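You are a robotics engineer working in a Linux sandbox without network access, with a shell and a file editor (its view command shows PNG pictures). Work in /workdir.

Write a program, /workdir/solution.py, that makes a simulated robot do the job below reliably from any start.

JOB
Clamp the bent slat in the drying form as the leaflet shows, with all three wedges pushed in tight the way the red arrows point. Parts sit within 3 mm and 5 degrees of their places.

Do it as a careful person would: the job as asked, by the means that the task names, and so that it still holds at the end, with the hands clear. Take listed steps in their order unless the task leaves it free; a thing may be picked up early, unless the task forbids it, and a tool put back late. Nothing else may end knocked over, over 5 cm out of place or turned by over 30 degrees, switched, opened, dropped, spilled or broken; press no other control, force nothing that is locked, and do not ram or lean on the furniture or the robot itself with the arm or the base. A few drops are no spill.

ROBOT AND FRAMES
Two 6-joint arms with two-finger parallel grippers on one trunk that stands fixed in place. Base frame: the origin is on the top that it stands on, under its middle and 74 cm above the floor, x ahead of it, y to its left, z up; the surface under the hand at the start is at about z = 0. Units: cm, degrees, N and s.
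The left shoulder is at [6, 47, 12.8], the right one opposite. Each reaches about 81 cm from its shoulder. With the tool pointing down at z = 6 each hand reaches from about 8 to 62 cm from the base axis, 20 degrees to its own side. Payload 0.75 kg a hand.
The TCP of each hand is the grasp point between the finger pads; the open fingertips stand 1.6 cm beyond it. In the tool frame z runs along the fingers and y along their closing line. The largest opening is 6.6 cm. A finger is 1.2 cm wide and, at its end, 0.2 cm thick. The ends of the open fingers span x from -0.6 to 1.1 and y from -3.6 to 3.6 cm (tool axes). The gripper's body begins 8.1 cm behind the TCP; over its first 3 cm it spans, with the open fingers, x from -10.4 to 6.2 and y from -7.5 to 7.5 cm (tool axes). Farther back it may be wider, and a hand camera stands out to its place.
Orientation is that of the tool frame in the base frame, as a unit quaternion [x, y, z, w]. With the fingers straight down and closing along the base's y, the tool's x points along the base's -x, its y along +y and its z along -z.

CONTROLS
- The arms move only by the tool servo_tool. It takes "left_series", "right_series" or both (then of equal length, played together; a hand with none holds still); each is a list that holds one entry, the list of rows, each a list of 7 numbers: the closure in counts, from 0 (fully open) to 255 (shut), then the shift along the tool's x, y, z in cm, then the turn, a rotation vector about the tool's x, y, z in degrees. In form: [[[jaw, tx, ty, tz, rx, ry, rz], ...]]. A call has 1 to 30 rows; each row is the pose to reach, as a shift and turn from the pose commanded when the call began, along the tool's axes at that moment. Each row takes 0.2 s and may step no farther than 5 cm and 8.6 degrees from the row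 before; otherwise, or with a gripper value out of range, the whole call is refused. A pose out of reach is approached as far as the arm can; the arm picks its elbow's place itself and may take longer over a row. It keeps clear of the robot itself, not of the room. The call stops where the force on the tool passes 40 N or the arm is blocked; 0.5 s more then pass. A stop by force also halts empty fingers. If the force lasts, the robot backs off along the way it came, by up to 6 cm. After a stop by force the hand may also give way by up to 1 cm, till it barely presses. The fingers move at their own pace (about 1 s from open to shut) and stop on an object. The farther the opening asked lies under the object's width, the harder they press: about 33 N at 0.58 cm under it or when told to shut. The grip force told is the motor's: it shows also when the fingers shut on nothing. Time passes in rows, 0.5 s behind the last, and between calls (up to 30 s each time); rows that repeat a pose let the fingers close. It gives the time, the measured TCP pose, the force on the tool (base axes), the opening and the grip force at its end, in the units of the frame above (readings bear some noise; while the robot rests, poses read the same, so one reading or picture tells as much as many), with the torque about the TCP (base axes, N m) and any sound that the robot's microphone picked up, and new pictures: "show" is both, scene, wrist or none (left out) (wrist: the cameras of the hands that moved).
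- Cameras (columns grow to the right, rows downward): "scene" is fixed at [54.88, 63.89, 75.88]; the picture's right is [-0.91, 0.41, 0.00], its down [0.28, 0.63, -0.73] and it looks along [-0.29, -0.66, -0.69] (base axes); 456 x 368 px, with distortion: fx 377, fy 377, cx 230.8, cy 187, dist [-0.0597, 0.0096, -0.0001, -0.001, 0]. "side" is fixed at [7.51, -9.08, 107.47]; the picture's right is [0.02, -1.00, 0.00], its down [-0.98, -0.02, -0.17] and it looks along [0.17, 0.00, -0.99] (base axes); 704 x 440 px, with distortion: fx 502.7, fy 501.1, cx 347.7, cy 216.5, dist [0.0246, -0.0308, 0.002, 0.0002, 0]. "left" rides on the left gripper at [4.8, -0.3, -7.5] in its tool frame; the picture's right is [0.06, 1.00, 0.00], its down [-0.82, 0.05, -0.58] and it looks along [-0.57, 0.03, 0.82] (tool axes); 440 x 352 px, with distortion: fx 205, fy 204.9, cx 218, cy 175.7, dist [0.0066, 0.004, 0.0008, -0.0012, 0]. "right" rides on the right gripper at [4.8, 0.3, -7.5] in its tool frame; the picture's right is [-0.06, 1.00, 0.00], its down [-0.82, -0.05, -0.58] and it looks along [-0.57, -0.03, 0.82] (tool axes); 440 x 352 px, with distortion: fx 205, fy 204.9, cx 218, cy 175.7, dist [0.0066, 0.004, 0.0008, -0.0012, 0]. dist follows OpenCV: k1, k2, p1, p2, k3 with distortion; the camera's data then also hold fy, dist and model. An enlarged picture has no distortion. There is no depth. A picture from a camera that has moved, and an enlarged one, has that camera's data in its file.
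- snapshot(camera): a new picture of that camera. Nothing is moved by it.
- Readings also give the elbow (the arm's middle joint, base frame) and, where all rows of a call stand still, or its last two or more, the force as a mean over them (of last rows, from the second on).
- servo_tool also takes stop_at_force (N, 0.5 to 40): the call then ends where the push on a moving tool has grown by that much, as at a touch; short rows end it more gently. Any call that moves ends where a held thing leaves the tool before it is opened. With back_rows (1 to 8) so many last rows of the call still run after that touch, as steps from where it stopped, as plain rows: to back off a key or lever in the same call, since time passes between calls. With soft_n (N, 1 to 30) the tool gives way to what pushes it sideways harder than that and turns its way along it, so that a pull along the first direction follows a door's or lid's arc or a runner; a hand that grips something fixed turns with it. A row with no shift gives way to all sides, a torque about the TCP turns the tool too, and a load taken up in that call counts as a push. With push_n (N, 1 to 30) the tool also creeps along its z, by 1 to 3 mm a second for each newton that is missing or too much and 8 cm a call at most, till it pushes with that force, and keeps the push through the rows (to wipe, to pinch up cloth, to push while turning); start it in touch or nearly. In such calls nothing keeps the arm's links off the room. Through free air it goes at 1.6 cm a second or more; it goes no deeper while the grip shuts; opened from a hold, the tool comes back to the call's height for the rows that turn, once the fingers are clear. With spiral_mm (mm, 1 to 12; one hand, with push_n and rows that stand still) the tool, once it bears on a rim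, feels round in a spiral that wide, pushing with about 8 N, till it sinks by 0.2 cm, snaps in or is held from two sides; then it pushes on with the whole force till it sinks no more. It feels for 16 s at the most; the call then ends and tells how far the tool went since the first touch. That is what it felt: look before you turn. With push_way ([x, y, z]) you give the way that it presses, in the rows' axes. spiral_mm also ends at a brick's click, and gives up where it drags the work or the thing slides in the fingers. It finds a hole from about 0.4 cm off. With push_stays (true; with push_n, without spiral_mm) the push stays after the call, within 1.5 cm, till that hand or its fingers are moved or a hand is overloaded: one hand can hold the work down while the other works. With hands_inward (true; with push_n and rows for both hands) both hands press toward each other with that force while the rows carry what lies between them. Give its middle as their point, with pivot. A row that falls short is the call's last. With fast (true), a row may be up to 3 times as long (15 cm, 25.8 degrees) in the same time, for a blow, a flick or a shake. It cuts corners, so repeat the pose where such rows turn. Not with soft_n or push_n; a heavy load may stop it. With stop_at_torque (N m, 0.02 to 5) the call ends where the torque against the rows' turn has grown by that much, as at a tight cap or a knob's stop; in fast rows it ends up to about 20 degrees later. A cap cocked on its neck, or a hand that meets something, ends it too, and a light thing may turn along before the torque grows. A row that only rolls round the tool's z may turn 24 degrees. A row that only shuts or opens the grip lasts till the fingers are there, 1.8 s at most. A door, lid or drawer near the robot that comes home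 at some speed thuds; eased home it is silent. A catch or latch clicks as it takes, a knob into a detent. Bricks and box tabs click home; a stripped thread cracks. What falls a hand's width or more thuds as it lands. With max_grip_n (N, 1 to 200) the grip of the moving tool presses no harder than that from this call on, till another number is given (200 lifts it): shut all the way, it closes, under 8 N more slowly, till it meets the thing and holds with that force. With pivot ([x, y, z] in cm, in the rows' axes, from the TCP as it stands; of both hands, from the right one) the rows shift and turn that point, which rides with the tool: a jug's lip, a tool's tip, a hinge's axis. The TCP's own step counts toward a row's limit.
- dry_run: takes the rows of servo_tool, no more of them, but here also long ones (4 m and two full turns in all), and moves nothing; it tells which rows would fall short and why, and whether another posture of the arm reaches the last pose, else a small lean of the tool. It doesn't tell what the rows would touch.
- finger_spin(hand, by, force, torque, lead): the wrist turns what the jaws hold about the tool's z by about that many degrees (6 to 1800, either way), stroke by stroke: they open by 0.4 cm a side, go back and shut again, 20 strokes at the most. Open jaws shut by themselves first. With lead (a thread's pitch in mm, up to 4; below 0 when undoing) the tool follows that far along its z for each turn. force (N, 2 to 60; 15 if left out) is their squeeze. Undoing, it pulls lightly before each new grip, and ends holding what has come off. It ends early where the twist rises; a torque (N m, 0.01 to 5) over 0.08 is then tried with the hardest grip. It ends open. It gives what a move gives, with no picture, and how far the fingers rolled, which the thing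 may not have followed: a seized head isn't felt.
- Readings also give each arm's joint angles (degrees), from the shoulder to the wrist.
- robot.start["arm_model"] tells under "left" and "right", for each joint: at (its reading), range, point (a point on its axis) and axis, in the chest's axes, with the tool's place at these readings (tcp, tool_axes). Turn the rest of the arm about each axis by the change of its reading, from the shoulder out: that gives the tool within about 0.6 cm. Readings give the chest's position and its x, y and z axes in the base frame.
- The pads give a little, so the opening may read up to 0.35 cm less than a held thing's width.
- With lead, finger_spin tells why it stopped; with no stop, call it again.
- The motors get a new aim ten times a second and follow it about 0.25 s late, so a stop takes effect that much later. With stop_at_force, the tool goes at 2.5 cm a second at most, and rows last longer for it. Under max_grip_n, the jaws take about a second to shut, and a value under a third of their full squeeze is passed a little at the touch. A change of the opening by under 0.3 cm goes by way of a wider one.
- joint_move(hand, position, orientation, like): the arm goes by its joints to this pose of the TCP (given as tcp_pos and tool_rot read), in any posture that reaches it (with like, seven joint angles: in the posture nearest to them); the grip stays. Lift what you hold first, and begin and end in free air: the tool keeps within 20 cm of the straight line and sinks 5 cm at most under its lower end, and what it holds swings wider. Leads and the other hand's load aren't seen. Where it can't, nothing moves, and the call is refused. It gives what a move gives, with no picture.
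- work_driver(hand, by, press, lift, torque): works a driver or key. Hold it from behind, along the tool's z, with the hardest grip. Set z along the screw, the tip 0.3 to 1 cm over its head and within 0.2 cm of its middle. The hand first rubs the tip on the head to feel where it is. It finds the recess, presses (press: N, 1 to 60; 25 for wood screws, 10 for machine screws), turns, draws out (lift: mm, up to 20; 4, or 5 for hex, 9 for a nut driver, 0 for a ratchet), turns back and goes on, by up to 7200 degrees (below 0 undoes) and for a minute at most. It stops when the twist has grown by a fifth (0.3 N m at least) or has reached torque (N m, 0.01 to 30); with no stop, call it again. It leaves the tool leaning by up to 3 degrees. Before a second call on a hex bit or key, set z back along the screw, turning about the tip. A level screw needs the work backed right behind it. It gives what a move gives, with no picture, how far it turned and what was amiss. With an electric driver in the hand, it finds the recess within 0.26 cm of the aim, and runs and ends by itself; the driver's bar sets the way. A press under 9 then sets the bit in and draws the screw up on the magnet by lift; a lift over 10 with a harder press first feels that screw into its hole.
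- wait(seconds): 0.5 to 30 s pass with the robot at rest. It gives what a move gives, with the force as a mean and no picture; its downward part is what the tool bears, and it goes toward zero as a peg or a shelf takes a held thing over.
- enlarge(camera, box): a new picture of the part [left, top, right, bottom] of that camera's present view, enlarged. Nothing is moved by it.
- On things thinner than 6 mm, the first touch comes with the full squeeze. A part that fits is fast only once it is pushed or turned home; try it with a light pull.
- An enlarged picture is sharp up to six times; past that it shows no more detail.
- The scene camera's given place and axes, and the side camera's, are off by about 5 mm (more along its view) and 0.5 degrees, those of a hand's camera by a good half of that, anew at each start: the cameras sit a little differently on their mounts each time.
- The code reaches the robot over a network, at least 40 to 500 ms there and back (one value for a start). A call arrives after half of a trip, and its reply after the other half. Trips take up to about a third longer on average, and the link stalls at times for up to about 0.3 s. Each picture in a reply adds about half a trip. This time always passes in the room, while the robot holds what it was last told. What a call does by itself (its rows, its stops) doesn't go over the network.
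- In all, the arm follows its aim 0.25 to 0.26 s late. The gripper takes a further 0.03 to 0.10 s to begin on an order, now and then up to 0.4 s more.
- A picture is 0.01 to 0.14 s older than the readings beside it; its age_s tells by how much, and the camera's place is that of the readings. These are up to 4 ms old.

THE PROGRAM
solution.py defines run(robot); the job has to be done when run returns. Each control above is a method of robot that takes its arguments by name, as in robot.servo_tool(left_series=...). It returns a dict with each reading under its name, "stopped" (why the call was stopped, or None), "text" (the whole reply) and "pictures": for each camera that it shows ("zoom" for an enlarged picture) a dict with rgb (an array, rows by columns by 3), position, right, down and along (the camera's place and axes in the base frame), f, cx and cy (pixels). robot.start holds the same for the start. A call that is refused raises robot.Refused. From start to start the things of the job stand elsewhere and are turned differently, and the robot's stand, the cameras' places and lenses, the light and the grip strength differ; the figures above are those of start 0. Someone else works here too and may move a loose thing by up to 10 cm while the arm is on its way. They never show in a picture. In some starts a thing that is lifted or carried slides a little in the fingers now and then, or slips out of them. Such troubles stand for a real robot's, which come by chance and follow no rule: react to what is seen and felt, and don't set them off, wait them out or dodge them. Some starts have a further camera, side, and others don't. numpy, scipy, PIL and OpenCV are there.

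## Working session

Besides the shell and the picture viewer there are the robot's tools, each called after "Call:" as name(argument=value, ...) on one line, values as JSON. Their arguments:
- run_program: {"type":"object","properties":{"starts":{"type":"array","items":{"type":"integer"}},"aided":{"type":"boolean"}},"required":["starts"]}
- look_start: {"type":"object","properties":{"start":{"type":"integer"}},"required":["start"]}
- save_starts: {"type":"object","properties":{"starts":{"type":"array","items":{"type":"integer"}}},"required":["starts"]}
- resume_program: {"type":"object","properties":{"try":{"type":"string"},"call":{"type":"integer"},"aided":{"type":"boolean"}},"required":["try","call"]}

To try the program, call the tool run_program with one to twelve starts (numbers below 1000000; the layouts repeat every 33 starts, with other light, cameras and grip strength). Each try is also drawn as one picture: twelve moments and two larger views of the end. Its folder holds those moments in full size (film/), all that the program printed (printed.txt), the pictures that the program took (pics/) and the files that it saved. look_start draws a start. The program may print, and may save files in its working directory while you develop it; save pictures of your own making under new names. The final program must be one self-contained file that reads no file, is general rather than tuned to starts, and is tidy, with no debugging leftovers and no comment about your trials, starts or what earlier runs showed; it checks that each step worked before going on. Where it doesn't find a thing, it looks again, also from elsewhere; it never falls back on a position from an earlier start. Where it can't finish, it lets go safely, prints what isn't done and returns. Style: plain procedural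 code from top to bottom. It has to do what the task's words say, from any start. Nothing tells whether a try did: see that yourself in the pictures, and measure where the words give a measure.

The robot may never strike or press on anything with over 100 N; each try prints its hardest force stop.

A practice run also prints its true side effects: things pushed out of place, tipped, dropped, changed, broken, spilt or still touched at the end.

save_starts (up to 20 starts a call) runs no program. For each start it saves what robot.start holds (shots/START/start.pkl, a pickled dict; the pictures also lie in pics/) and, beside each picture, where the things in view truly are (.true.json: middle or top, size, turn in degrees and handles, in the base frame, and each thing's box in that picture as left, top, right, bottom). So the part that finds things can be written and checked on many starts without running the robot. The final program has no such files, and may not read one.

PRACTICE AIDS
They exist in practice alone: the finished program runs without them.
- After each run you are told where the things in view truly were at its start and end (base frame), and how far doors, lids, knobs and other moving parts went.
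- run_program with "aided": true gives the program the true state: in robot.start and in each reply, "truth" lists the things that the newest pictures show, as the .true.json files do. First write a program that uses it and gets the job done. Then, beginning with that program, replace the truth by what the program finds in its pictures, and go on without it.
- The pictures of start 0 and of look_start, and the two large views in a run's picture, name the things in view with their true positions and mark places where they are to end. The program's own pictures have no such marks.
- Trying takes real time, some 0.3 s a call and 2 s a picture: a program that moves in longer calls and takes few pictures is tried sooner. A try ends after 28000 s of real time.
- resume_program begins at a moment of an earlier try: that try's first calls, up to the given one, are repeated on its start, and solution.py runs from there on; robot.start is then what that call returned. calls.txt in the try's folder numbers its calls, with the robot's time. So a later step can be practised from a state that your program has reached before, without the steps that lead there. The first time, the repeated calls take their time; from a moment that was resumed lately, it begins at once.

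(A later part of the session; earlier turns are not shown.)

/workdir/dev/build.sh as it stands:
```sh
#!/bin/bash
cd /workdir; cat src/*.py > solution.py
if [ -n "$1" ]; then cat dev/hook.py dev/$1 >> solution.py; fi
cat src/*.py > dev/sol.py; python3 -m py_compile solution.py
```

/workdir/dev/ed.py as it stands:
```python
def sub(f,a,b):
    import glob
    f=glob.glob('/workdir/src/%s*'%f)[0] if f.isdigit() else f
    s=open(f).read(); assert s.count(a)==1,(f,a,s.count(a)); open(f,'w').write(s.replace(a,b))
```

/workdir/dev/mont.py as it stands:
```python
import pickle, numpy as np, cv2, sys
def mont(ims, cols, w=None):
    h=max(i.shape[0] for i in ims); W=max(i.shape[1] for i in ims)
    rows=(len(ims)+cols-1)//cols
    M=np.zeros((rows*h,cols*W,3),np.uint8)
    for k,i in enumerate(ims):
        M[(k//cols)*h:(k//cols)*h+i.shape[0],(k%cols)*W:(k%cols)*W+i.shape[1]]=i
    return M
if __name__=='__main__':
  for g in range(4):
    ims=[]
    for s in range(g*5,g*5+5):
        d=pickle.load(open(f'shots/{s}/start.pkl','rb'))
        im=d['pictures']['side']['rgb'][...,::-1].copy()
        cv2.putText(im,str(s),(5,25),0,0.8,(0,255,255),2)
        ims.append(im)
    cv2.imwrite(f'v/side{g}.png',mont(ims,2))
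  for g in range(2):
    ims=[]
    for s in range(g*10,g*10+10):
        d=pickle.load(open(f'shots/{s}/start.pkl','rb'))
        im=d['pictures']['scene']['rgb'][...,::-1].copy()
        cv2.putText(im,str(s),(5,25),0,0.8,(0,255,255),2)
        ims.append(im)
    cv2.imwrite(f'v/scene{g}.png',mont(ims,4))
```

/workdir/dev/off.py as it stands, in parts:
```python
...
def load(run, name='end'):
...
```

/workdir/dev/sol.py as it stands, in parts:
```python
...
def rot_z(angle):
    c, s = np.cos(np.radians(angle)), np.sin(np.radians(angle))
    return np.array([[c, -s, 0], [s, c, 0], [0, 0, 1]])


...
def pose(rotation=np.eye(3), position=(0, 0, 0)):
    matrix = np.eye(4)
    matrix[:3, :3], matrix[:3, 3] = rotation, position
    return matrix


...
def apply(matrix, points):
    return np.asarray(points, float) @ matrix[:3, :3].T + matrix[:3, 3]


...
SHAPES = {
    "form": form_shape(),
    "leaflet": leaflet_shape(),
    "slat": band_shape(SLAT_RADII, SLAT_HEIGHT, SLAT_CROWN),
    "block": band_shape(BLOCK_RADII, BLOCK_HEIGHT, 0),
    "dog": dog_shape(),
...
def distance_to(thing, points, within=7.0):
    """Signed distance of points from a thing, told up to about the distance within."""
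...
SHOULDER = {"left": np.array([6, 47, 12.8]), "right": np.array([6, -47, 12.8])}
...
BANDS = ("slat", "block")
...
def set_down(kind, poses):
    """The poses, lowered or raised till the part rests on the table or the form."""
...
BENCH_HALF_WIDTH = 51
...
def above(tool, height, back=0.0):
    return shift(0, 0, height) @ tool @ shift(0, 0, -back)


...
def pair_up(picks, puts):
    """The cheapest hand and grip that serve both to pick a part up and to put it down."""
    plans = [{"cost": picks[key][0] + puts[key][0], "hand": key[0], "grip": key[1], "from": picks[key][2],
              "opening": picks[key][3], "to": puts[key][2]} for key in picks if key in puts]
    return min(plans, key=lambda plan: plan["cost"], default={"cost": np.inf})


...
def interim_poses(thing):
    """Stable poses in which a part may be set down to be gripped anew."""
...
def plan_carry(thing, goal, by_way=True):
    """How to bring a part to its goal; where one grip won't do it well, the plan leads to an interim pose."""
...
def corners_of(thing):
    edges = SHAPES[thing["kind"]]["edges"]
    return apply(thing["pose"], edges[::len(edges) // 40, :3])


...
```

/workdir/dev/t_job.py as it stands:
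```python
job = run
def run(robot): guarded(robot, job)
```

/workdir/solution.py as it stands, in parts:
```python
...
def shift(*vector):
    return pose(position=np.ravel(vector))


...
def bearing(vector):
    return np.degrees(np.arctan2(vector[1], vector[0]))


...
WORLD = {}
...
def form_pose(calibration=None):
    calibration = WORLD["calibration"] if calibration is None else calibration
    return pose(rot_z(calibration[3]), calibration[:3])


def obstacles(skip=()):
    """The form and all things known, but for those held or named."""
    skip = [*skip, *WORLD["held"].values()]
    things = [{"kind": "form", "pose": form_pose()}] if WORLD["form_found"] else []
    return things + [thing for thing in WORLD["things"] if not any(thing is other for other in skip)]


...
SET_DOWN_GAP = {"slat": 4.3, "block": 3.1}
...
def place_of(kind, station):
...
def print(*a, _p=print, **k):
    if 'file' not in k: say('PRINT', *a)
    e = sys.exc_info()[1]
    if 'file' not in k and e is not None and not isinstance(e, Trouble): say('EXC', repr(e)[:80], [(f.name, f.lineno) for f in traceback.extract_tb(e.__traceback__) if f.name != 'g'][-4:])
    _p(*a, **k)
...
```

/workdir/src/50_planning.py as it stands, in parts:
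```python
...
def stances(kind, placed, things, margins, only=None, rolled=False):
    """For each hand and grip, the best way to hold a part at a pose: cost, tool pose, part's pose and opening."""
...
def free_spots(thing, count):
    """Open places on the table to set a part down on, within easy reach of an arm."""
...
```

Call:
run_program(starts=[16,2,5], aided=true)

```text
start 16: the program ran to its end; ended at 1590 s after 852 calls; force stops 0; side effects: none; picture: runs/039_start16/film.png
truly, at the start (base frame, cm): bent slat middle [25.4, 15.2, 2.6], turned -166.0 degrees; curved clamping block middle [27.7, 30.8, 1.5], turned -19.0 degrees; bench dog middle [20.9, -50.5, 3.8], turned 88.0 degrees; wedge middle [55.4, -39.3, 2.1], turned 2.0 degrees; bench dog middle [34.3, -32.5, 1.2], turned 84.0 degrees; wedge middle [30.5, -46.2, 2.1], turned -97.0 degrees; bench dog middle [49.6, -32.0, 3.8], turned 41.0 degrees; wedge middle [9.2, -29.0, 2.1], turned -68.0 degrees; round peg middle [47.0, 54.0, 2.3], turned -90.0 degrees; narrow slat middle [39.7, 54.7, 1.0], turned -3.0 degrees; dog stand middle [35.4, -35.9, 1.3], turned -98.0 degrees; wide splat middle [31.2, 54.7, 1.0], turned -1.0 degrees; round peg middle [47.0, 59.0, 2.3], turned -90.0 degrees; peg stand middle [47.0, 56.5, 0.9], turned -90.0 degrees; narrow slat middle [22.5, 54.7, 1.0], turned 2.0 degrees
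truly, at the end (base frame, cm): bent slat middle [36.5, -11.7, 5.4], turned -90.0 degrees; curved clamping block middle [35.0, -11.4, 4.3], turned -90.0 degrees; bench dog middle [29.3, -11.2, 4.6], turned 124.0 degrees; wedge middle [31.4, -11.2, 4.9], turned -96.0 degrees; bench dog middle [31.0, -22.4, 4.6], turned 150.0 degrees; wedge middle [33.1, -0.8, 4.9], turned -114.0 degrees; bench dog middle [31.1, 0.0, 4.6], turned 12.0 degrees; wedge middle [33.0, -21.9, 4.9], turned -78.0 degrees; dog stand middle [35.4, -35.9, 1.3], turned -98.0 degrees; wide splat middle [31.2, 54.7, 1.0], turned -1.0 degrees; narrow slat middle [22.5, 54.7, 1.0], turned 2.0 degrees; narrow slat middle [39.7, 54.7, 1.0], turned -3.0 degrees; round peg middle [47.0, 54.0, 2.3], turned -90.0 degrees; peg stand middle [47.0, 56.5, 0.9], turned -90.0 degrees; round peg middle [47.0, 59.0, 2.3], turned -90.0 degrees
trouble: the slat isn't seen at its place
trouble: the right arm was stopped on its way: stopped in row 13 (right hand): the held thing left the tool; the commanded pose is now the measured one
the slat is clamped

start 2: the program ran to its end; ended at 233 s after 125 calls; force stops 0; side effects: none; picture: runs/039_start2/film.png
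truly, at the start (base frame, cm): bent slat middle [39.9, 10.2, 2.6], turned 135.0 degrees; curved clamping block middle [31.2, 32.0, 1.5], turned 178.0 degrees; bench dog middle [10.2, -31.5, 3.8], turned 96.0 degrees; wedge middle [21.2, -56.9, 2.1], turned -83.0 degrees; bench dog middle [49.2, -9.9, 1.2], turned -89.0 degrees; wedge middle [17.6, -8.2, 2.1], turned -9.0 degrees; bench dog middle [21.4, -18.9, 3.8], turned -94.0 degrees; wedge middle [30.9, -53.9, 2.1], turned 167.0 degrees; dog stand middle [35.0, -35.0, 1.3], turned -90.0 degrees; leaflet middle [62.7, -11.5, 13.3], turned -90.0 degrees
truly, at the end (base frame, cm): bent slat middle [40.1, 9.1, 2.6], turned 138.0 degrees; curved clamping block middle [31.2, 32.0, 1.5], turned 178.0 degrees; bench dog middle [10.2, -31.5, 3.8], turned 96.0 degrees; wedge middle [21.2, -56.9, 2.1], turned -83.0 degrees; bench dog middle [49.2, -9.9, 1.2], turned -89.0 degrees; wedge middle [17.6, -8.2, 2.1], turned -9.0 degrees; bench dog middle [21.4, -18.9, 3.8], turned -94.0 degrees; wedge middle [30.9, -53.9, 2.1], turned 167.0 degrees; dog stand middle [35.0, -35.0, 1.3], turned -90.0 degrees; wide splat middle [31.2, 54.7, 1.0], turned -1.0 degrees; narrow slat middle [22.5, 54.7, 1.0], turned 2.0 degrees; narrow slat middle [39.7, 54.7, 1.0], turned -3.0 degrees; peg stand middle [47.0, 56.5, 0.9], turned -90.0 degrees
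trouble: the fingers don't get behind the slat
trouble: the fingers don't get behind the slat
trouble: the fingers don't get behind the slat
trouble: the fingers don't get behind the slat
not done: slat, block, dog 1, dog 2, dog 3, wedge 1, wedge 2, wedge 3

start 5: the program ran to its end; ended at 920 s after 617 calls; force stops 0; side effects: none; picture: runs/039_start5/film.png
truly, at the start (base frame, cm): bent slat middle [29.0, 24.0, 2.6], turned 23.0 degrees; curved clamping block middle [43.9, 42.8, 1.5], turned 4.0 degrees; bench dog middle [52.6, -33.7, 3.8], turned 85.0 degrees; wedge middle [57.1, -25.4, 2.1], turned 26.0 degrees; bench dog middle [19.9, -3.1, 3.8], turned 6.0 degrees; wedge middle [24.7, -39.3, 2.1], turned 147.0 degrees; bench dog middle [31.5, -22.3, 3.4], turned 22.0 degrees; wedge middle [17.7, -21.4, 2.1], turned -31.0 degrees; dog stand middle [35.0, -25.0, 1.3], turned -90.0 degrees; leaflet middle [60.7, 7.8, 13.3], turned -90.0 degrees
truly, at the end (base frame, cm): bent slat middle [36.5, -1.4, 5.4], turned -90.0 degrees; curved clamping block middle [35.0, -1.3, 4.3], turned -90.0 degrees; bench dog middle [29.3, -1.2, 4.6], turned 81.0 degrees; wedge middle [33.0, -11.9, 4.9], turned -78.0 degrees; bench dog middle [31.1, 10.0, 4.6], turned 79.0 degrees; wedge middle [31.4, -1.3, 4.9], turned -96.0 degrees; bench dog middle [31.0, -12.4, 4.6], turned 120.0 degrees; wedge middle [33.1, 9.3, 4.9], turned -114.0 degrees; dog stand middle [35.0, -25.0, 1.3], turned -90.0 degrees; wide splat middle [31.2, 64.7, 1.0], turned -1.0 degrees; narrow slat middle [39.7, 64.7, 1.0], turned -3.0 degrees; narrow slat middle [22.5, 64.7, 1.0], turned 2.0 degrees; round peg middle [47.0, 64.0, 2.3], turned -90.0 degrees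; peg stand middle [47.0, 66.5, 0.9], turned -90.0 degrees; round peg middle [47.0, 69.0, 2.3], turned -90.0 degrees
the slat is clamped
```

```bash
cd /workdir && cat dev/o.sh; head -c 9000 runs/039_start2/out.txt
```

```text
#!/bin/bash
# o.sh run [from-time] : shows a run's log
d=$(ls -d /workdir/runs/$1* | tail -1); awk -v t=${2:-0} -v u=${3:-99999} '$1>=t && $1<=u' $d/out.txt | cut -c1-${W:-200}
  71.3   search stand [2, 6, 7, 8] ['[ 35.29 -34.72   1.62] yaw 179.9 tilt 0.2 t0.63'] cpu 1.6
  71.3   search slat [2, 6, 7, 8] ['[41.03 11.32  3.04] yaw -134.4 tilt 0.3 t0.63'] cpu 1.1
  71.3   search block [2, 6, 7, 8] ['[31.24 33.6   1.84] yaw -92.4 tilt 0.5 t0.52'] cpu 4.4
  71.3   search wedge [2, 6, 7, 8] ['[ 31.3  -53.61   2.2 ] yaw -13.7 tilt 0.2 t0.80', '[ 21.58 -56.55   2.1 ] yaw 97.0 tilt 0.0 t0.80', '[17.85 -8.15  2.12] yaw 170.5 tilt 0.4 t0.62'] cpu 2.8
  71.3   search dog [2, 6, 7, 8] ['[ 21.75 -18.75   3.89] yaw -0.8 tilt 0.2 t0.75', '[ 10.45 -31.36   3.87] yaw 167.4 tilt 0.3 t0.62', '[49.3  -9.73  1.34] yaw -174.8 tilt 87.0 t0.56'] cpu 3.9
  71.3 STEP slat None
  71.3   plan slat [41.03 11.32  3.04] cost inf None None True cpu 0.4
  71.3   plan slat [41.03 11.32  3.04] cost inf None None True cpu 0.6
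  71.3  push slat left [35.93 15.83  4.33] yaw 128.7 tilt 28.9 length 2.00
  71.3  SHOVE slat [ 0.71 -0.7   0.  ] 2 cpu 0.7
  92.0    form v[21] share 0.85 n 88 [ 0.31  0.09  0.18 -0.02  0.05  0.24]
  92.0    lies slat True v[21] share 0.95 n 118  change [-0.22 -0.76 -0.27 -0.39  0.05  0.82]
  92.0  still there False
 105.2   search slat [22, 23] ['[41.28 11.34  2.56] yaw -134.6 tilt 0.1 t0.59'] cpu 3.5
 105.2   plan slat [41.28 11.34  2.56] cost inf None None True cpu 0.7
 105.2   plan slat [41.28 11.34  2.56] cost inf None None True cpu 0.7
 105.2  push slat left [35.79 16.38  3.57] yaw -51.2 tilt 28.1 length 2.00
 105.2  SHOVE slat [ 0.71 -0.7   0.  ] 2 cpu 0.6
 114.8    form v[24] share 1.00 n 50 [ 0.31 -0.08 -0.   -0.06  0.1   0.27]
 114.8    lies slat True v[24] share 0.99 n 94  change [-0.15 -0.25  0.01  0.03 -0.03  0.19]
 114.8  still there True
 120.2     feel left beyond 0 left [ 0.05 -0.2   2.95] F [-2.2, 2.0, 12.2]
 120.2 PRINT trouble: the fingers don't get behind the slat
 122.6 STEP slat None
 122.6   plan slat [41.28 11.34  2.56] cost inf None None True cpu 0.4
 122.6   plan slat [41.28 11.34  2.56] cost inf None None True cpu 0.4
 122.6  push slat left [36.2  15.87  3.85] yaw 128.5 tilt 28.9 length 2.00
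 122.6  SHOVE slat [ 0.71 -0.7   0.  ] 2 cpu 0.4
 135.4    form v[25] share 0.84 n 87 [0.31 0.08 0.15 0.02 0.07 0.19]
 135.4    lies slat True v[25] share 0.95 n 121  change [-0.05 -0.3   0.01 -0.11 -0.06  0.57]
 135.4  still there True
 138.9     settle left left 0.20 [-0.03 -0.18  0.16] in 0.0 s
 141.8     feel left beyond 0 left [ 0.3  -0.01  2.2 ] F [-1.8, 2.6, 11.2]
 141.8 PRINT trouble: the fingers don't get behind the slat
 144.0 STEP slat None
 144.0   plan slat [41.28 11.34  2.56] cost inf None None True cpu 0.6
 144.0   plan slat [41.28 11.34  2.56] cost inf None None True cpu 0.7
 144.0  push slat left [36.68 16.36  3.85] yaw 142.3 tilt 28.9 length 2.00
 144.0  SHOVE slat [ 0.71 -0.7   0.  ] 2 cpu 0.8
 151.1    form v[26] share 0.88 n 208 [ 0.27 -0.11  0.24 -0.07  0.12  0.18]
 151.1    lies slat True v[26] share 0.98 n 130  change [ 0.16  0.01 -0.05 -0.1  -0.06  0.94]
 151.1  still there True
 159.4     feel left beyond 0 left [-0.01  0.02  0.08] F [0.8, -0.3, 2.9]
 172.1  PUSHED slat from 0.00 to 2.00 went 2.047
 172.1   creep 0.20>0.20 0.19>0.20 0.08>0.09 0.03>0.01 0.02>0.01 0.02>0.08
 185.8   search slat [27, 28] ['[41.25 10.54  2.6 ] yaw -131.9 tilt 0.0 t0.59'] cpu 4.1
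 185.8   plan slat [41.25 10.54  2.6 ] cost inf None None True cpu 0.5
 185.8   plan slat [41.25 10.54  2.6 ] cost inf None None True cpu 0.5
 185.8  push slat left [36.42 15.34  3.89] yaw 145.0 tilt 28.9 length 2.00
 185.8  SHOVE slat [ 0.74 -0.67  0.  ] 2 cpu 0.6
 200.7    form v[29] share 0.89 n 205 [ 0.28 -0.1   0.22 -0.07  0.12  0.17]
 200.7    lies slat True v[29] share 0.98 n 128  change [-0.06 -0.34 -0.11 -0.13 -0.05  0.54]
 200.7  still there True
 206.8     feel left beyond 0 left [ 0.08 -0.16  2.95] F [-1.1, 2.0, 9.8]
 206.8 PRINT trouble: the fingers don't get behind the slat
 209.2 STEP slat None
 209.2   plan slat [41.25 10.54  2.6 ] cost inf None None True cpu 0.7
 209.2   plan slat [41.25 10.54  2.6 ] cost inf None None True cpu 0.8
 209.2  push slat left [36.12 15.18  3.92] yaw -131.9 tilt 32.3 length 2.00
 209.2  SHOVE slat [ 0.74 -0.67  0.  ] 2 cpu 1.0
 218.6    form v[30] share 1.00 n 28 [ 0.24  0.05  0.07  0.01 -0.02 -0.14]
 218.6    lies slat True v[30] share 0.98 n 162  change [-0.02 -0.31  0.03  0.05 -0.15  0.84]
 218.6  still there True
 226.9     feel left beyond 0 left [ 0.33 -0.33  2.74] F [-3.8, 3.0, 15.5]
 226.9 PRINT trouble: the fingers don't get behind the slat
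 233.2 PRINT not done: slat, block, dog 1, dog 2, dog 3, wedge 1, wedge 2, wedge 3
 233.2 form [ 35.23 -11.36   0.05   0.2 ] cpu 45
```

View /workdir/runs/039_start2/film.png

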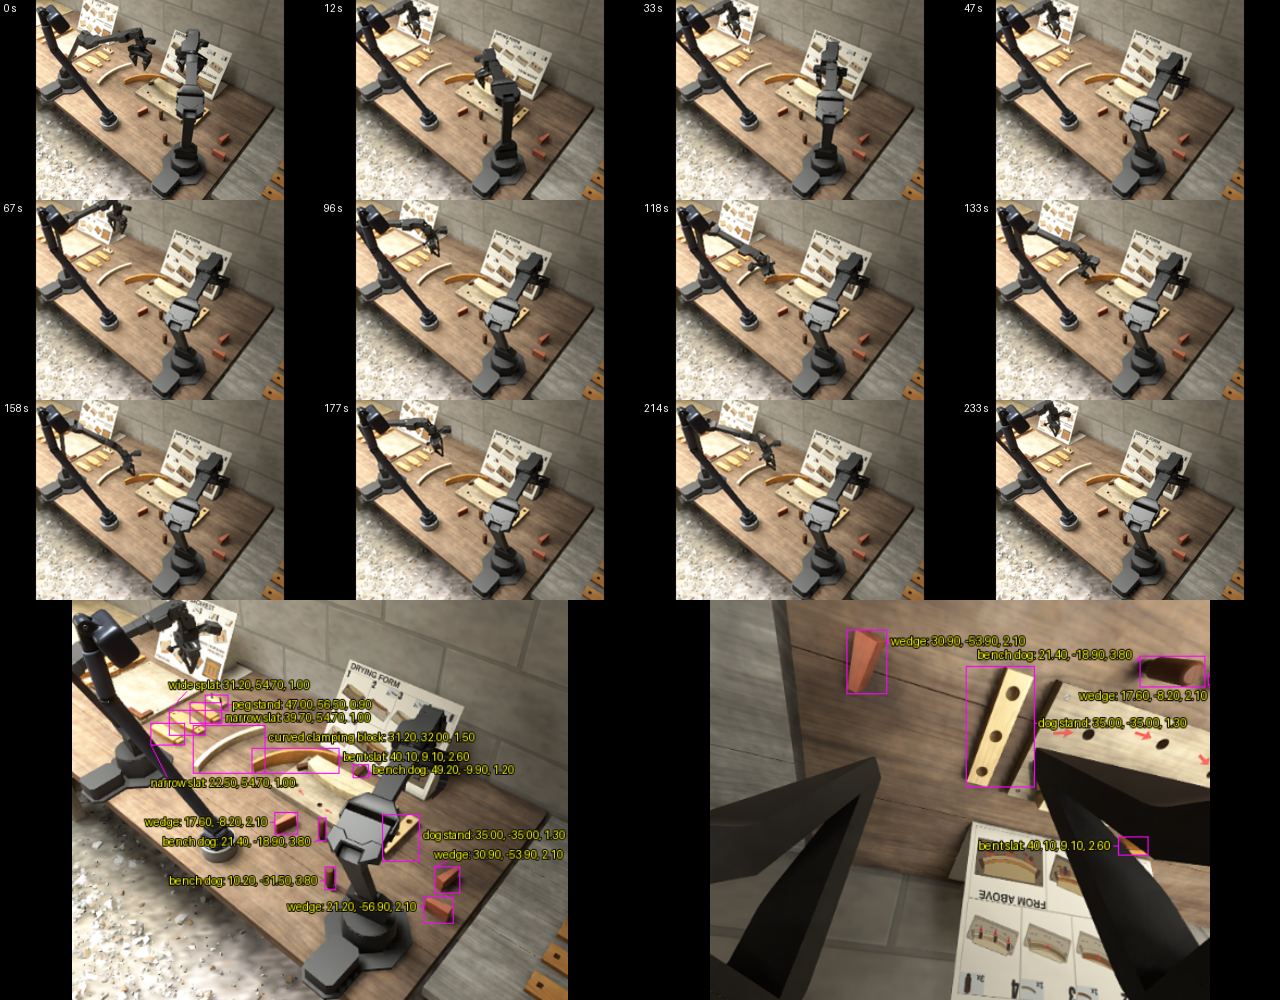

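```bash
cd /workdir && cat dev/resume.py | head -40; ls runs/039_start2; ls -d runs/*_start2; grep -h "plan slat" runs/03*_start2/out.txt runs/02*_start2/out.txt | head -20; cat dev/show.py | head -30
```

```text
def resume_from(RUN, steps, lost=('slat',), things=None):
    global begin, get_bearings, STEPS
    d = pickle.load(open(f'/workdir/runs/{RUN}/end.pkl', 'rb')); b = begin
    def begin(robot):
        start = robot.start
        class R:
            Refused = robot.Refused
            def __getattr__(self, n): return getattr(robot, n)
        r = R(); r.start = {**d['views'][0][2], 'pictures': {h: p for h, p, _ in d['views'][:2]}}
        b(r); WORLD['robot'] = robot; WORLD['reply'] = robot.wait(seconds=0.5)
        for k in ('calibration', 'covariance', 'things', 'wall', 'form_found', 'table_colours'): WORLD[k] = d['W'][k]
        for h in SHOULDER: WORLD['arms'][h]['command'] = resting_command(h)
        for t in WORLD['things']:
            t['lost'] = t['kind'] in lost
    def get_bearings(): pass
    STEPS = STEPS[:steps]
def truth_of(name):
    r = WORLD['robot'].snapshot(camera='scene')
    return [(t['centre'], t['yaw'], t['tilt']) for t in r.get('truth', []) if name in t['name']]
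calls.txt
end.pkl
film
film.png
out.txt
pics
printed.txt
solution.py
runs/008_start2
runs/020_start2
runs/022_start2
runs/026_start2
runs/027_start2
runs/028_start2
runs/039_start2
  71.3   plan slat [41.03 11.32  3.04] cost inf None None True cpu 0.4
  71.3   plan slat [41.03 11.32  3.04] cost inf None None True cpu 0.6
 105.2   plan slat [41.28 11.34  2.56] cost inf None None True cpu 0.7
 105.2   plan slat [41.28 11.34  2.56] cost inf None None True cpu 0.7
 122.6   plan slat [41.28 11.34  2.56] cost inf None None True cpu 0.4
 122.6   plan slat [41.28 11.34  2.56] cost inf None None True cpu 0.4
 144.0   plan slat [41.28 11.34  2.56] cost inf None None True cpu 0.6
 144.0   plan slat [41.28 11.34  2.56] cost inf None None True cpu 0.7
 185.8   plan slat [41.25 10.54  2.6 ] cost inf None None True cpu 0.5
 185.8   plan slat [41.25 10.54  2.6 ] cost inf None None True cpu 0.5
 209.2   plan slat [41.25 10.54  2.6 ] cost inf None None True cpu 0.7
 209.2   plan slat [41.25 10.54  2.6 ] cost inf None None True cpu 0.8
  76.7   plan slat [41.35 11.2   2.87] cost inf None None True cpu 0.6
  76.7   plan slat [41.35 11.2   2.87] cost 9.9 left 4 False cpu 3.7
 128.3   plan slat [15.22 14.86  2.9 ] cost 3.9 right 13 True cpu 0.8
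 152.2   plan slat [12.37 14.95  2.06] cost 3.5 right 13 True cpu 0.6
  74.9   plan slat [41.07 11.29  3.  ] cost inf None None True cpu 0.7
  74.9   plan slat [41.07 11.29  3.  ] cost 9.8 left 4 False cpu 3.1
 137.4   plan slat [15.   15.    2.47] cost 3.6 right 13 True cpu 0.7
 184.7   plan slat [25.69 11.73  0.37] cost inf None None True cpu 0.5
import sys; sys.path.insert(0,'/workdir/dev')
from off import *
# show.py run x y z size views... : crops around a spot
d=pickle.load(open(f'/workdir/runs/{sys.argv[1]}/end.pkl','rb')); WORLD.update(d['W']); ims=[]
spot=np.array(list(map(float,sys.argv[2:5]))); half=float(sys.argv[5])
for k in map(int,sys.argv[6:]):
    hand,pic,rep=d['views'][k]; v=make_view(hand,pic,rep)
    f=v['focal']; M=np.array([[f[0],0,pic['cx']],[0,f[1],pic['cy']],[0,0,1]]); rgb=cv2.undistort(pic['rgb'],M,np.array(pic.get('dist',np.zeros(5)),float))
    c=apply(inv(camera_pose(v)),[spot]); p=project(v,c)[0]; r=half*f[0]/c[0,2]; s=170/r
    im=cv2.warpAffine(rgb[...,::-1],np.array([[s,0,170-s*p[0]],[0,s,170-s*p[1]]]),(340,340),flags=cv2.INTER_CUBIC)
    im=np.uint8(255*(im/255.)**0.8); cv2.putText(im,str(k),(3,14),0,0.5,(0,255,255),1); ims.append(im)
cv2.imwrite('/workdir/v/a.png',mont(ims,4))
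```

```bash
cd /workdir && cat > /tmp/d1.py <<'EOF'
import sys; sys.path.insert(0,'/workdir/dev')
from off import *
d=pickle.load(open('/workdir/runs/039_start2/end.pkl','rb')); WORLD.update(d['W'])
WORLD['shunned']=[]
th=[t for t in WORLD['things'] if t['kind']=='slat'][0]
for t in WORLD['things']: print(t['kind'], t['pose'][:3,3].round(1), round(bearing(t['pose'][:3,0])))
goal=form_pose() @ shift(-SET_DOWN_GAP['slat'], 0, 0) @ place_of('slat', None)
things=obstacles([th])
picks=stances('slat',th['pose'],things,(1.6,0.7)); puts=stances('slat',goal,things,(0.7,))
print({k:round(v[0],1) for k,v in picks.items()}); print({k:round(v[0],1) for k,v in puts.items()})
print(free_spots(th,4))
EOF
python3 /tmp/d1.py; diff <(sed -n '/^def free_spots/,/^def interim/p' src_ctx8a/50_planning.py) <(sed -n '/^def free_spots/,/^def interim/p' src/50_planning.py); sed -n '/^def free_spots/,/^def interim/p' runs/028_start2/solution.py
```

```text
leaflet [ 53.  -10.6  -0. ] 1
stand [ 35.3 -34.7   1.6] 180
slat [41.2 10.5  2.6] -132
block [31.2 33.6  1.8] -92
wedge [ 31.3 -53.6   2.2] -14
wedge [ 21.6 -56.6   2.1] 97
wedge [17.8 -8.1  2.1] 171
dog [ 21.7 -18.7   3.9] -1
dog [ 10.4 -31.4   3.9] 167
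dog [49.3 -9.7  1.3] -175
{('left', 1): np.float64(1.4), ('left', 2): np.float64(0.5), ('left', 3): np.float64(0.2), ('left', 4): np.float64(0.1), ('left', 5): np.float64(0.6), ('left', 6): np.float64(1.6)}
{('left', 8): np.float64(3.2), ('left', 9): np.float64(2.8), ('left', 11): np.float64(3.1), ('left', 12): np.float64(2.5), ('left', 13): np.float64(3.9), ('right', 0): np.float64(2.4), ('right', 1): np.float64(0.8), ('right', 2): np.float64(0.5), ('right', 3): np.float64(0.2), ('right', 4): np.float64(0.1), ('right', 5): np.float64(0.0), ('right', 6): np.float64(0.1), ('right', 7): np.float64(0.4), ('right', 8): np.float64(1.1), ('right', 9): np.float64(3.1), ('right', 12): np.float64(2.4), ('right', 13): np.float64(1.0), ('right', 14): np.float64(0.4), ('right', 15): np.float64(0.1), ('right', 16): np.float64(0.0), ('right', 17): np.float64(0.1), ('right', 18): np.float64(0.2), ('right', 19): np.float64(0.5), ('right', 20): np.float64(1.5)}
[]
def free_spots(thing, count):
    """Open places on the table to set a part down on, within easy reach of an arm."""
    size = 16 if thing["kind"] in BANDS else 7
    spots = np.array([[x, y, 3.0] for x in range(12, 50, 3) for y in range(-48, 49, 3)])
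    feet = np.min([norm(spots[:, :2] - shoulder[:2], axis=1) for shoulder in SHOULDER.values()], axis=0)
    bounds = [feet - 11, norm(spots[:, :2], axis=1) - 6, BENCH_HALF_WIDTH - abs(spots[:, 1] - form_pose()[1, 3])]
    room = np.min([distance_to(other, spots, 20) for other in obstacles([thing])] + bounds, axis=0)
    merit = np.minimum(room - size, 3) - 0.04 * norm(spots - thing["pose"][:3, 3], axis=1) - 0.1 * abs(feet - 33)
    merit[room < size - 2.5] = -np.inf
    chosen = []
    while len(chosen) < count and merit.max() > -np.inf:
        chosen.append(spots[merit.argmax()])
        merit[norm(spots - chosen[-1], axis=1) < 13] = -np.inf
    return chosen


def interim_poses(thing):
```

```bash
cd /workdir && grep -n "PRINT\|STEP\|PICK\|SHOVE\|search" runs/039_start16/out.txt | cut -c1-190 | head -70
```

```text
1:  91.0   search stand [2, 6, 7, 8] ['[ 35.52 -35.33   1.27] yaw -7.8 tilt 0.2 t0.70'] cpu 1.8
2:  91.0   search slat [2, 6, 7, 8] ['[24.28 17.08  2.66] yaw -74.7 tilt 0.4 t0.63'] cpu 2.2
3:  91.0   search block [2, 6, 7, 8] ['[26.24 29.56  1.61] yaw 71.9 tilt 0.9 t0.75'] cpu 3.8
4:  91.0   search wedge [2, 6, 7, 8] ['[ 30.77 -45.76   1.89] yaw 83.5 tilt 0.1 t0.76', '[  9.18 -28.84   1.9 ] yaw 113.5 tilt 0.5 t0.74', '[ 55.62 -38.51   1.93] yaw -176.8 tilt 0.1 t0.72']
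5:  91.0   search dog [2, 6, 7, 8] ['[ 49.74 -31.4    3.61] yaw 131.7 tilt 0.3 t0.60', '[ 34.4  -32.1    1.16] yaw -177.7 tilt 87.3 t0.43', '[ 21.22 -50.13   3.64] yaw 65.1 tilt 0.2 t0.34'] 
6: 123.3   search dog [21, 22] ['[ 21.23 -50.17   3.62] yaw 159.0 tilt 0.2 t0.40'] cpu 0.6
7: 123.3 STEP slat None
9: 123.3  PICK slat left [24.65 17.18  3.43] yaw 15.4 tilt 27.9 -> [ 30.47 -10.67   5.87] yaw 90.8 tilt 28.0
29: 212.4 PRINT trouble: the slat isn't seen at its place
30: 226.9   search slat [30, 31] ['[31.91 -5.51  5.19] yaw 3.0 tilt 0.4 t0.56'] cpu 3.1
31: 226.9 STEP slat None
33: 226.9  PICK slat right [31.94 -6.06  5.91] yaw 93.0 tilt 6.7 -> [ 30.48 -11.62   5.82] yaw 90.8 tilt 7.0
55: 332.5 STEP block None
57: 332.5  PICK block left [25.4  29.83  2.32] yaw -18.3 tilt 20.4 -> [ 30.06 -10.18   4.84] yaw -89.2 tilt 21.0
80: 452.8 STEP dog 0
84: 452.8  PICK dog right [ 49.73 -31.23   6.29] yaw -93.2 tilt 12.0 -> [30.89  0.5   7.13] yaw -119.2 tilt 12.0
99: 513.5 STEP dog 1
102: 513.5  PICK dog right [ 21.52 -50.38   6.26] yaw 144.0 tilt 0.2 -> [ 29.48 -10.83   7.07] yaw -179.2 tilt 0.0
117: 574.0 STEP dog 2
121: 574.0  SHOVE dog [-0.99  0.11  0.  ] 12 cpu 2.5
129: 649.2   search dog [69, 70] ['[ 22.34 -30.55   0.85] yaw -7.2 tilt 89.0 t0.69'] cpu 1.2
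132: 649.2  PICK dog right [ 23.58 -30.7    1.81] yaw 172.9 tilt 1.0 -> [ 13.73 -15.     2.02] yaw -0.0 tilt 0.0
142: 706.3  PICK dog right [ 12.45 -15.     1.63] yaw -0.0 tilt 36.0 -> [ 30.42 -22.     6.99] yaw -179.2 tilt 54.0
159: 779.6 STEP wedge 0
163: 779.6  PICK wedge right [ 30.6  -47.3    4.61] yaw -96.5 tilt 7.9 -> [31.59 -3.34  7.46] yaw -112.8 tilt 8.0
195: 899.6 STEP wedge 1
198: 899.6  PICK wedge right [  9.73 -30.05   4.58] yaw -66.5 tilt 0.5 -> [ 31.02 -13.86   7.42] yaw -94.9 tilt 0.0
204: 928.9 PRINT trouble: the right arm was stopped on its way: stopped in row 13 (right hand): the held thing left the tool; the commanded pose is now the measured one
206: 946.1   search wedge [109, 110] ['[ 23.48 -19.89   2.93] yaw 41.5 tilt 89.3 t0.57'] cpu 6.5
207: 946.1 STEP slat None
211: 956.6 STEP block None
215: 968.5 STEP dog 0
219: 975.9 STEP dog 1
223: 981.5 STEP dog 2
227: 986.9 STEP wedge 0
237:1000.7 STEP wedge 1
240:1000.7  PICK wedge right [ 57.25 -38.42   4.65] yaw -176.8 tilt 16.0 -> [ 30.99 -14.17   7.47] yaw 85.1 tilt 16.0
323:1283.3 STEP wedge 2
326:1283.3  PICK wedge right [ 23.65 -21.05   4.01] yaw -84.1 tilt 49.3 -> [ 13.93 -15.     3.03] yaw -0.0 tilt 40.0
336:1354.0  PICK wedge right [ 16.33 -15.     4.52] yaw -0.0 tilt 0.0 -> [ 33.69 -24.26   7.42] yaw -77.0 tilt 0.0
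380:1516.5 STEP slat None
384:1522.7 STEP block None
388:1528.8 STEP dog 0
392:1534.5 STEP dog 1
396:1539.9 STEP dog 2
400:1545.3 STEP wedge 0
410:1559.0 STEP wedge 1
420:1570.3 STEP wedge 2
430:1590.0 PRINT the slat is clamped
```

```bash
cd /workdir && W=170 dev/o.sh 039_start16 1040 1290 | grep -v "form v\|lies" | head -60
```

```text
1052.8     feel right beyond 0 left [0.05 0.04 0.02] F [0.0, -0.9, 0.2]
1056.5     settle right left 0.18 [-0.04 -0.16  0.07] in 0.0 s
1057.8     feel right beyond 0.1 left [ 0.    0.07 -0.06] F [-1.7, -2.5, 5.5]
1057.8  let go right [ 0.11 -0.01 -0.04  0.04  0.11 -0.55] F [-1.7, -2.5, 5.5]
1070.4   offset 1 -1.609 right w [-1.56 -0.03 -0.06  0.14 -0.23 -0.15] d [ 0.08  0.02 -0.24  0.07  0.36] view -101
1076.2   offset 1 -1.648 right w [-1.55 -0.06 -0.08 -0.37 -0.11 -0.23] d [ 0.18  0.07 -0.2  -0.1   0.53] view -89
1076.2  EXCESS 1 -1.548
1076.2  push wedge right [ 30.96 -16.82   5.7 ] yaw 90.8 tilt 16.0 length 1.55
1092.7     feel right beyond 0 left [-0.   -0.11  0.11] F [0.6, 0.6, 1.5]
1109.1  PUSHED wedge from 0.00 to 1.25 went 1.270
1109.1   creep 0.20>0.19 0.20>0.22 0.09>0.02 0.08>0.09 0.03>0.02 0.03>0.02 0.03>0.04
1116.0   offset 1 -0.153 right w [-0.07  0.02 -0.12 -0.05 -0.09 -0.3 ] d [ 0.06  0.06 -0.2   0.07  0.3 ] view -100
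1121.9   offset 1 -0.170 right w [-0.05 -0.   -0.1  -0.41 -0.01 -0.21] d [ 0.14  0.09 -0.16 -0.19  0.6 ] view -89
1121.9  EXCESS 1 -0.081
1136.7     feel right beyond 0 left [ 0.15 -0.07 -0.05] F [0.9, 0.9, 1.7]
1149.5  PUSHED wedge from 1.27 to 1.35 went 1.411
1149.5   creep 0.20>0.08 0.20>0.30 0.14>0.06 0.10>0.11 0.04>0.14
1156.6   offset 1 0.004 right w [ 0.09  0.01 -0.13 -0.08 -0.03 -0.27] d [ 0.04  0.05 -0.17  0.05  0.25] view -100
1162.4   offset 1 -0.010 right w [ 0.11 -0.02 -0.11 -0.42 -0.01 -0.12] d [ 0.12  0.1  -0.14 -0.18  0.52] view -89
1162.4  EXCESS 1 0.077
1162.4  push wedge right [30.97 -6.3   5.5 ] yaw -97.3 tilt 33.6 length 0.08
1178.7     feel right beyond 0 left [ 0.05 -0.08 -0.26] F [-0.2, 0.1, 1.9]
1190.4  PUSHED wedge from 0.00 to -0.22 went -0.144
1190.4   creep 0.20>-0.00 0.20>0.15 0.11>0.09 0.06>0.01 0.06>0.19
1197.6   offset 1 -0.010 right w [ 0.1   0.03 -0.13  0.03  0.01 -0.27] d [ 0.03  0.09 -0.15 -0.02  0.26] view -86
1202.8   offset 1 0.004 right w [ 0.08  0.01 -0.15  0.15 -0.03 -0.21] d [ 0.04  0.05 -0.16  0.04  0.2 ] view -101
1202.8  EXCESS 1 0.077
1220.5     feel right beyond 0 left [-0.06 -0.01  0.09] F [0.7, 0.1, 1.3]
1229.7  PUSHED wedge from -0.14 to -0.07 went -0.037
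1229.7   creep 0.20>0.16 0.20>0.26 0.06>0.13
1236.8   offset 1 -0.011 right w [ 0.1   0.01 -0.15  0.3   0.01 -0.19] d [ 0.04  0.08 -0.16 -0.03  0.26] view -86
1241.8   offset 1 0.002 right w [ 0.08 -0.   -0.16  0.3  -0.03 -0.16] d [ 0.04  0.05 -0.17  0.03  0.22] view -101
1241.8  EXCESS 1 0.076
1259.5     feel right beyond 0 left [-0.06  0.06 -0.09] F [0.6, 0.8, 1.0]
1271.2  PUSHED wedge from -0.04 to 0.04 went 0.032
1271.2   creep 0.20>0.20 0.20>0.17 0.18>0.21 0.06>0.09 0.02>0.01
1278.5   offset 1 -0.011 right w [ 0.09  0.   -0.17  0.36  0.   -0.16] d [ 0.05  0.08 -0.17 -0.04  0.27] view -86
1283.3   offset 1 -0.002 right w [ 0.08 -0.   -0.17  0.34 -0.03 -0.15] d [ 0.05  0.05 -0.18  0.06  0.24] view -100
1283.3  EXCESS 1 0.073
1283.3 STEP wedge 2
1283.3   plan wedge [ 23.48 -19.89   2.93] cost inf None None True cpu 0.6
1283.3   plan wedge [ 23.48 -19.89   2.93] cost 14.5 right 11 False cpu 14.5
1283.3  PICK wedge right [ 23.65 -21.05   4.01] yaw -84.1 tilt 49.3 -> [ 13.93 -15.     3.03] yaw -0.0 tilt 40.0
```

```bash
cd /workdir && cat > /tmp/e2.py <<'EOF'
import sys
sys.path.insert(0,'dev')
from ed import sub
sub('50','''def free_spots(thing, count):
    """Open places on the table to set a part down on, within easy reach of an arm."""
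    size = 16 if thing["kind"] in BANDS else 7
    spots = np.array([[x, y, 3.0] for x in range(12, 50, 3) for y in range(-48, 49, 3)])
    feet = np.min([norm(spots[:, :2] - shoulder[:2], axis=1) for shoulder in SHOULDER.values()], axis=0)
    bounds = [feet - 11, norm(spots[:, :2], axis=1) - 10, BENCH_HALF_WIDTH - abs(spots[:, 1] - form_pose()[1, 3])]
    room = np.min([distance_to(other, spots, 20) for other in obstacles([thing])] + bounds, axis=0)
    merit = np.minimum(room - size, 3) - 0.04 * norm(spots - thing["pose"][:3, 3], axis=1) - 0.1 * abs(feet - 33)
    merit[room < size - 2.5] = -np.inf
    chosen = []
    while len(chosen) < count and merit.max() > -np.inf:
        chosen.append(spots[merit.argmax()])
        merit[norm(spots - chosen[-1], axis=1) < 13] = -np.inf
    return chosen
''','''def from_feet(points):
    return np.min([norm(points[:, :2] - shoulder[:2], axis=1) for shoulder in SHOULDER.values()], axis=0)


def open_room(thing, points):
    """How far points are from all other things, the arms' feet, the trunk and the ends of the bench."""
    bounds = [from_feet(points) - 11, norm(points[:, :2], axis=1) - 10,
              BENCH_HALF_WIDTH - abs(points[:, 1] - form_pose()[1, 3])]
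    return np.min([distance_to(other, points, 20) for other in obstacles([thing])] + bounds, axis=0)


def free_spots(thing, count):
    """The most open places on the table to set a part down on, within easy reach of an arm."""
    spots = np.array([[x, y, 3.0] for x in range(12, 50, 3) for y in range(-48, 49, 3)])
    room = open_room(thing, spots)
    merit = np.where(room > 4.5, np.minimum(room, 19 if thing["kind"] in BANDS else 10), -np.inf)
    merit -= 0.04 * norm(spots - thing["pose"][:3, 3], axis=1) + 0.1 * abs(from_feet(spots) - 33)
    chosen = []
    while len(chosen) < count and merit.max() > -np.inf:
        chosen.append(spots[merit.argmax()])
        merit[norm(spots - chosen[-1], axis=1) < 13] = -np.inf
    return chosen


def open_poses(thing, axes, spots, yaws):
    """A part set down on each spot and turned each way, where that leaves room round it; gives pose and room."""
    for spot, yaw in itertools.product(spots, yaws):
        placed = set_down(thing["kind"], pose(rot_z(yaw) @ axes, spot)[None])[0]
        room = open_room(thing, corners_of({**thing, "pose": placed})).min()
        if room > 1.5:
            yield placed, room
''')
sub('50','''    for spot, axes in itertools.product(free_spots(thing, 4), rests):
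        for yaw in range(0, 360, 360 if kind == "dog" and upright else 45):
            yield set_down(kind, pose(rot_z(yaw) @ axes, spot)[None])[0]
''','''    spots, yaws = free_spots(thing, 4), range(0, 360, 360 if kind == "dog" and upright else 45)
    return [entry for axes in rests for entry in open_poses(thing, axes, spots, yaws)]
''')
sub('50','''    for spot, yaw in itertools.product(free_spots(thing, 5), range(0, 360, 20)):
        leaning = set_down(kind, pose(rot_z(yaw) @ lean, spot)[None])[0]
        room = min(distance_to(other, apply(leaning, SHAPES[kind]["edges"][::6, :3])).min() for other in things)
        if room > 1.5:
            plan = pair_up(picks, stances(kind, above(leaning, 1.5), things, (0,), picks, True))
            plans.append({**plan, "cost": plan["cost"] + max(0, 5 - room), "to": leaning, "final": False})
''','''    for leaning, room in open_poses(thing, lean, free_spots(thing, 5), range(0, 360, 20)):
        plan = pair_up(picks, stances(kind, above(leaning, 1.5), things, (0,), picks, True))
        plans.append({**plan, "cost": plan["cost"] + max(0, 5 - room), "to": leaning, "final": False})
''')
sub('50','''    for holds in interims:
        onward = pair_up(holds, puts)["cost"] + 6
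''','''    for holds, room in interims:
        onward = pair_up(holds, puts)["cost"] + 6 + max(0, 4 - room)
''')
sub('50','''        interims = [stances(kind, interim, things, (1.6,)) for interim in interim_poses(thing)]
''','''        interims = [(stances(kind, interim, things, (1.6,)), room) for interim, room in interim_poses(thing)]
''')
sub('50','''    """Stable poses in which a part may be set down to be gripped anew."""''','''    """Stable poses in which a part may be set down to be gripped anew, each with the room that it has."""''')
sub('50','''    level = placed[:3, np.argmin(abs(placed[2, :3]))]
    for direction in (rot_z(bearing(level) + angle)[:, 0] for angle in range(0, 360, 90)):
        for length in range(2, 19, 2):
''','''    level = placed[:3, np.argmin(abs(placed[2, :3]))]
    for direction in (rot_z(bearing(level) + angle)[:, 0] for angle in range(0, 360, 90)):
        if thing["kind"] in BANDS and abs(direction @ placed[:3, 1]) > 0.7:
            continue
        for length in range(2, 19, 2):
''')
sub('50','''    """Stance, direction and length of the shortest push that brings a hemmed-in part to where it can be gripped."""''',
'''    """Stance, direction and length of the shortest push that brings a hemmed-in part to where it can be gripped.

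    A band is pushed across its length only, as the fingertips would glance off its curve.
    """''')
EOF
python3 /tmp/e2.py && dev/build.sh t_job.py && cat >> /tmp/d1.py <<'EOF'
import time; t=time.time()
print([(p[:2,3].round(), round(bearing(p[:3,0])), round(r,1)) for p,r in interim_poses(th)])
p=plan_carry(th,goal); print(p['cost'],p['hand'],p['grip'],p['to'][:3,3],bearing(p['to'][:3,0]),time.time()-t)
EOF
python3 /tmp/d1.py; grep -n "free_spots\|interim_poses" dev/*.py | grep -v sol.py
```

```text
leaflet [ 53.  -10.6  -0. ] 1
stand [ 35.3 -34.7   1.6] 180
slat [41.2 10.5  2.6] -132
block [31.2 33.6  1.8] -92
wedge [ 31.3 -53.6   2.2] -14
wedge [ 21.6 -56.6   2.1] 97
wedge [17.8 -8.1  2.1] 171
dog [ 21.7 -18.7   3.9] -1
dog [ 10.4 -31.4   3.9] 167
dog [49.3 -9.7  1.3] -175
{('left', 1): np.float64(1.4), ('left', 2): np.float64(0.5), ('left', 3): np.float64(0.2), ('left', 4): np.float64(0.1), ('left', 5): np.float64(0.6), ('left', 6): np.float64(1.6)}
{('left', 8): np.float64(3.2), ('left', 9): np.float64(2.8), ('left', 11): np.float64(3.1), ('left', 12): np.float64(2.5), ('left', 13): np.float64(3.9), ('right', 0): np.float64(2.4), ('right', 1): np.float64(0.8), ('right', 2): np.float64(0.5), ('right', 3): np.float64(0.2), ('right', 4): np.float64(0.1), ('right', 5): np.float64(0.0), ('right', 6): np.float64(0.1), ('right', 7): np.float64(0.4), ('right', 8): np.float64(1.1), ('right', 9): np.float64(3.1), ('right', 12): np.float64(2.4), ('right', 13): np.float64(1.0), ('right', 14): np.float64(0.4), ('right', 15): np.float64(0.1), ('right', 16): np.float64(0.0), ('right', 17): np.float64(0.1), ('right', 18): np.float64(0.2), ('right', 19): np.float64(0.5), ('right', 20): np.float64(1.5)}
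[array([21., 18.,  3.]), array([36., 18.,  3.]), array([ 48., -48.,   3.]), array([ 12., -18.,   3.])]
[(array([21., 18.]), 45, np.float64(2.0)), (array([21., 18.]), 90, np.float64(10.0)), (array([21., 18.]), 135, np.float64(2.0)), (array([21., 18.]), -90, np.float64(5.9)), (array([21., 18.]), -45, np.float64(4.3)), (array([36., 18.]), 45, np.float64(2.0)), (array([36., 18.]), 90, np.float64(7.0)), (array([36., 18.]), -90, np.float64(4.0)), (array([ 48., -48.]), 90, np.float64(7.0)), (array([ 48., -48.]), -135, np.float64(2.0)), (array([ 48., -48.]), -45, np.float64(2.0))]
9.47547898790447 left 4 [21.  18.   2.5] 90.0 3.390247106552124
```

```bash
cd /workdir && ls shots | tr '\n' ' '; cat dev/off.py | head -40; python3 - <<'EOF'
import json,glob
for n in range(20):
    seen={}
    for f in glob.glob(f'/workdir/shots/{n}/pics/*.true.json')+glob.glob(f'/workdir/shots/{n}/*.true.json'):
        j=json.load(open(f)); 
        if n==0 and not seen: print(str(j)[:600])
        break
EOF
```

```text
0 1 10 11 12 13 14 15 16 17 18 19 2 3 4 5 6 7 8 9 import sys, pickle, json, importlib
sys.path.insert(0,'/workdir/dev')
import numpy as np, cv2
import sol as S
from sol import *
from mont import mont
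np.set_printoptions(precision=2, suppress=True, linewidth=200)
def load(run, name='end'):
    d=pickle.load(open(f'/workdir/runs/{run}/{name}.pkl','rb'))
    WORLD.clear(); WORLD.update(d['W'])
    vs=[]
    for k,(hand,pic,rep) in enumerate(d['views']):
        v=make_view(hand,pic,rep); v['id']=k; v['pic']=pic; v['reply']=rep
        f=np.array([pic['f'],pic.get('fy',pic['f'])]); M=np.array([[f[0],0,pic['cx']],[0,f[1],pic['cy']],[0,0,1]])
        v['rgb']=cv2.undistort(pic['rgb'],M,np.array(pic.get('dist',np.zeros(5)),float))
        vs.append(v)
    return d,vs
def bgr(v,sc=1):
    im=v['rgb'][...,::-1].copy()
    if sc!=1: im=cv2.resize(im,None,fx=sc,fy=sc,interpolation=cv2.INTER_CUBIC if sc>1 else cv2.INTER_AREA)
    cv2.putText(im,str(v['id']),(3,14),0,0.5,(0,255,255),1)
    return im
def draw(im,v,thing,sc=1,col=(0,255,0),others=()):
    placed=inv(camera_pose(v))@thing['pose']
    if 'edges' in SHAPES[thing['kind']]:
        e=visible_edges(v,placed,SHAPES[thing['kind']]['edges'],thing['kind'],others)
    else: e=SHAPES[thing['kind']]['skin']
    if not len(e): return
    p=apply(placed,e[:,:3]); p=p[p[:,2]>1]
    for u in project(v,p):
        if abs(u).max()<5000: cv2.circle(im,tuple(np.int32((u+0.5)*sc*16-8)),10,col,-1,cv2.LINE_AA,4)
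KIND={'bent slat':'slat','curved clamping block':'block','bench dog':'dog','wedge':'wedge','dog stand':'stand','leaflet':'leaflet'}
def truth_things(T):
    out=[]
    for t in T:
        k=KIND.get(t['name']); c=np.array(t['centre'],float); y=t['yaw']
        if not k: continue
        if k=='slat': P=pose(rot_z(y+90),c)@shift(-1.64,0,0)
        if k=='block': P=pose(rot_z(y+90),c)@shift(-1.7,0,0)
        if k=='wedge': P=pose(rot_z(y+180),c)
{'time_s': 0.0, 'things': [{'name': 'bent slat', 'centre': [18.2, 4.5, 2.6], 'size': [28.4, 4.4, 5.2], 'yaw': 92.0, 'tilt': 0, 'foot_top_z': [0.0, 5.2], 'box': [216, 239, 353, 263]}, {'name': 'curved clamping block', 'centre': [41.2, 29.2, 1.5], 'size': [30.2, 5.4, 3.0], 'yaw': 21.0, 'tilt': 0, 'foot_top_z': [0.0, 3.0], 'box': [147, 81, 198, 176]}, {'name': 'bench dog', 'centre': [45.4, -16.2, 3.8], 'size': [2.4, 2.4, 7.6], 'yaw': 171.0, 'tilt': 0, 'foot_top_z': [0.0, 7.6], 'box': [382, 116, 395, 135]}, {'name': 'wedge', 'centre': [18.1, -33.1, 2.1], 'size': [6.4, 2.4, 4.2], 'yaw': -138.0, 'ti
```

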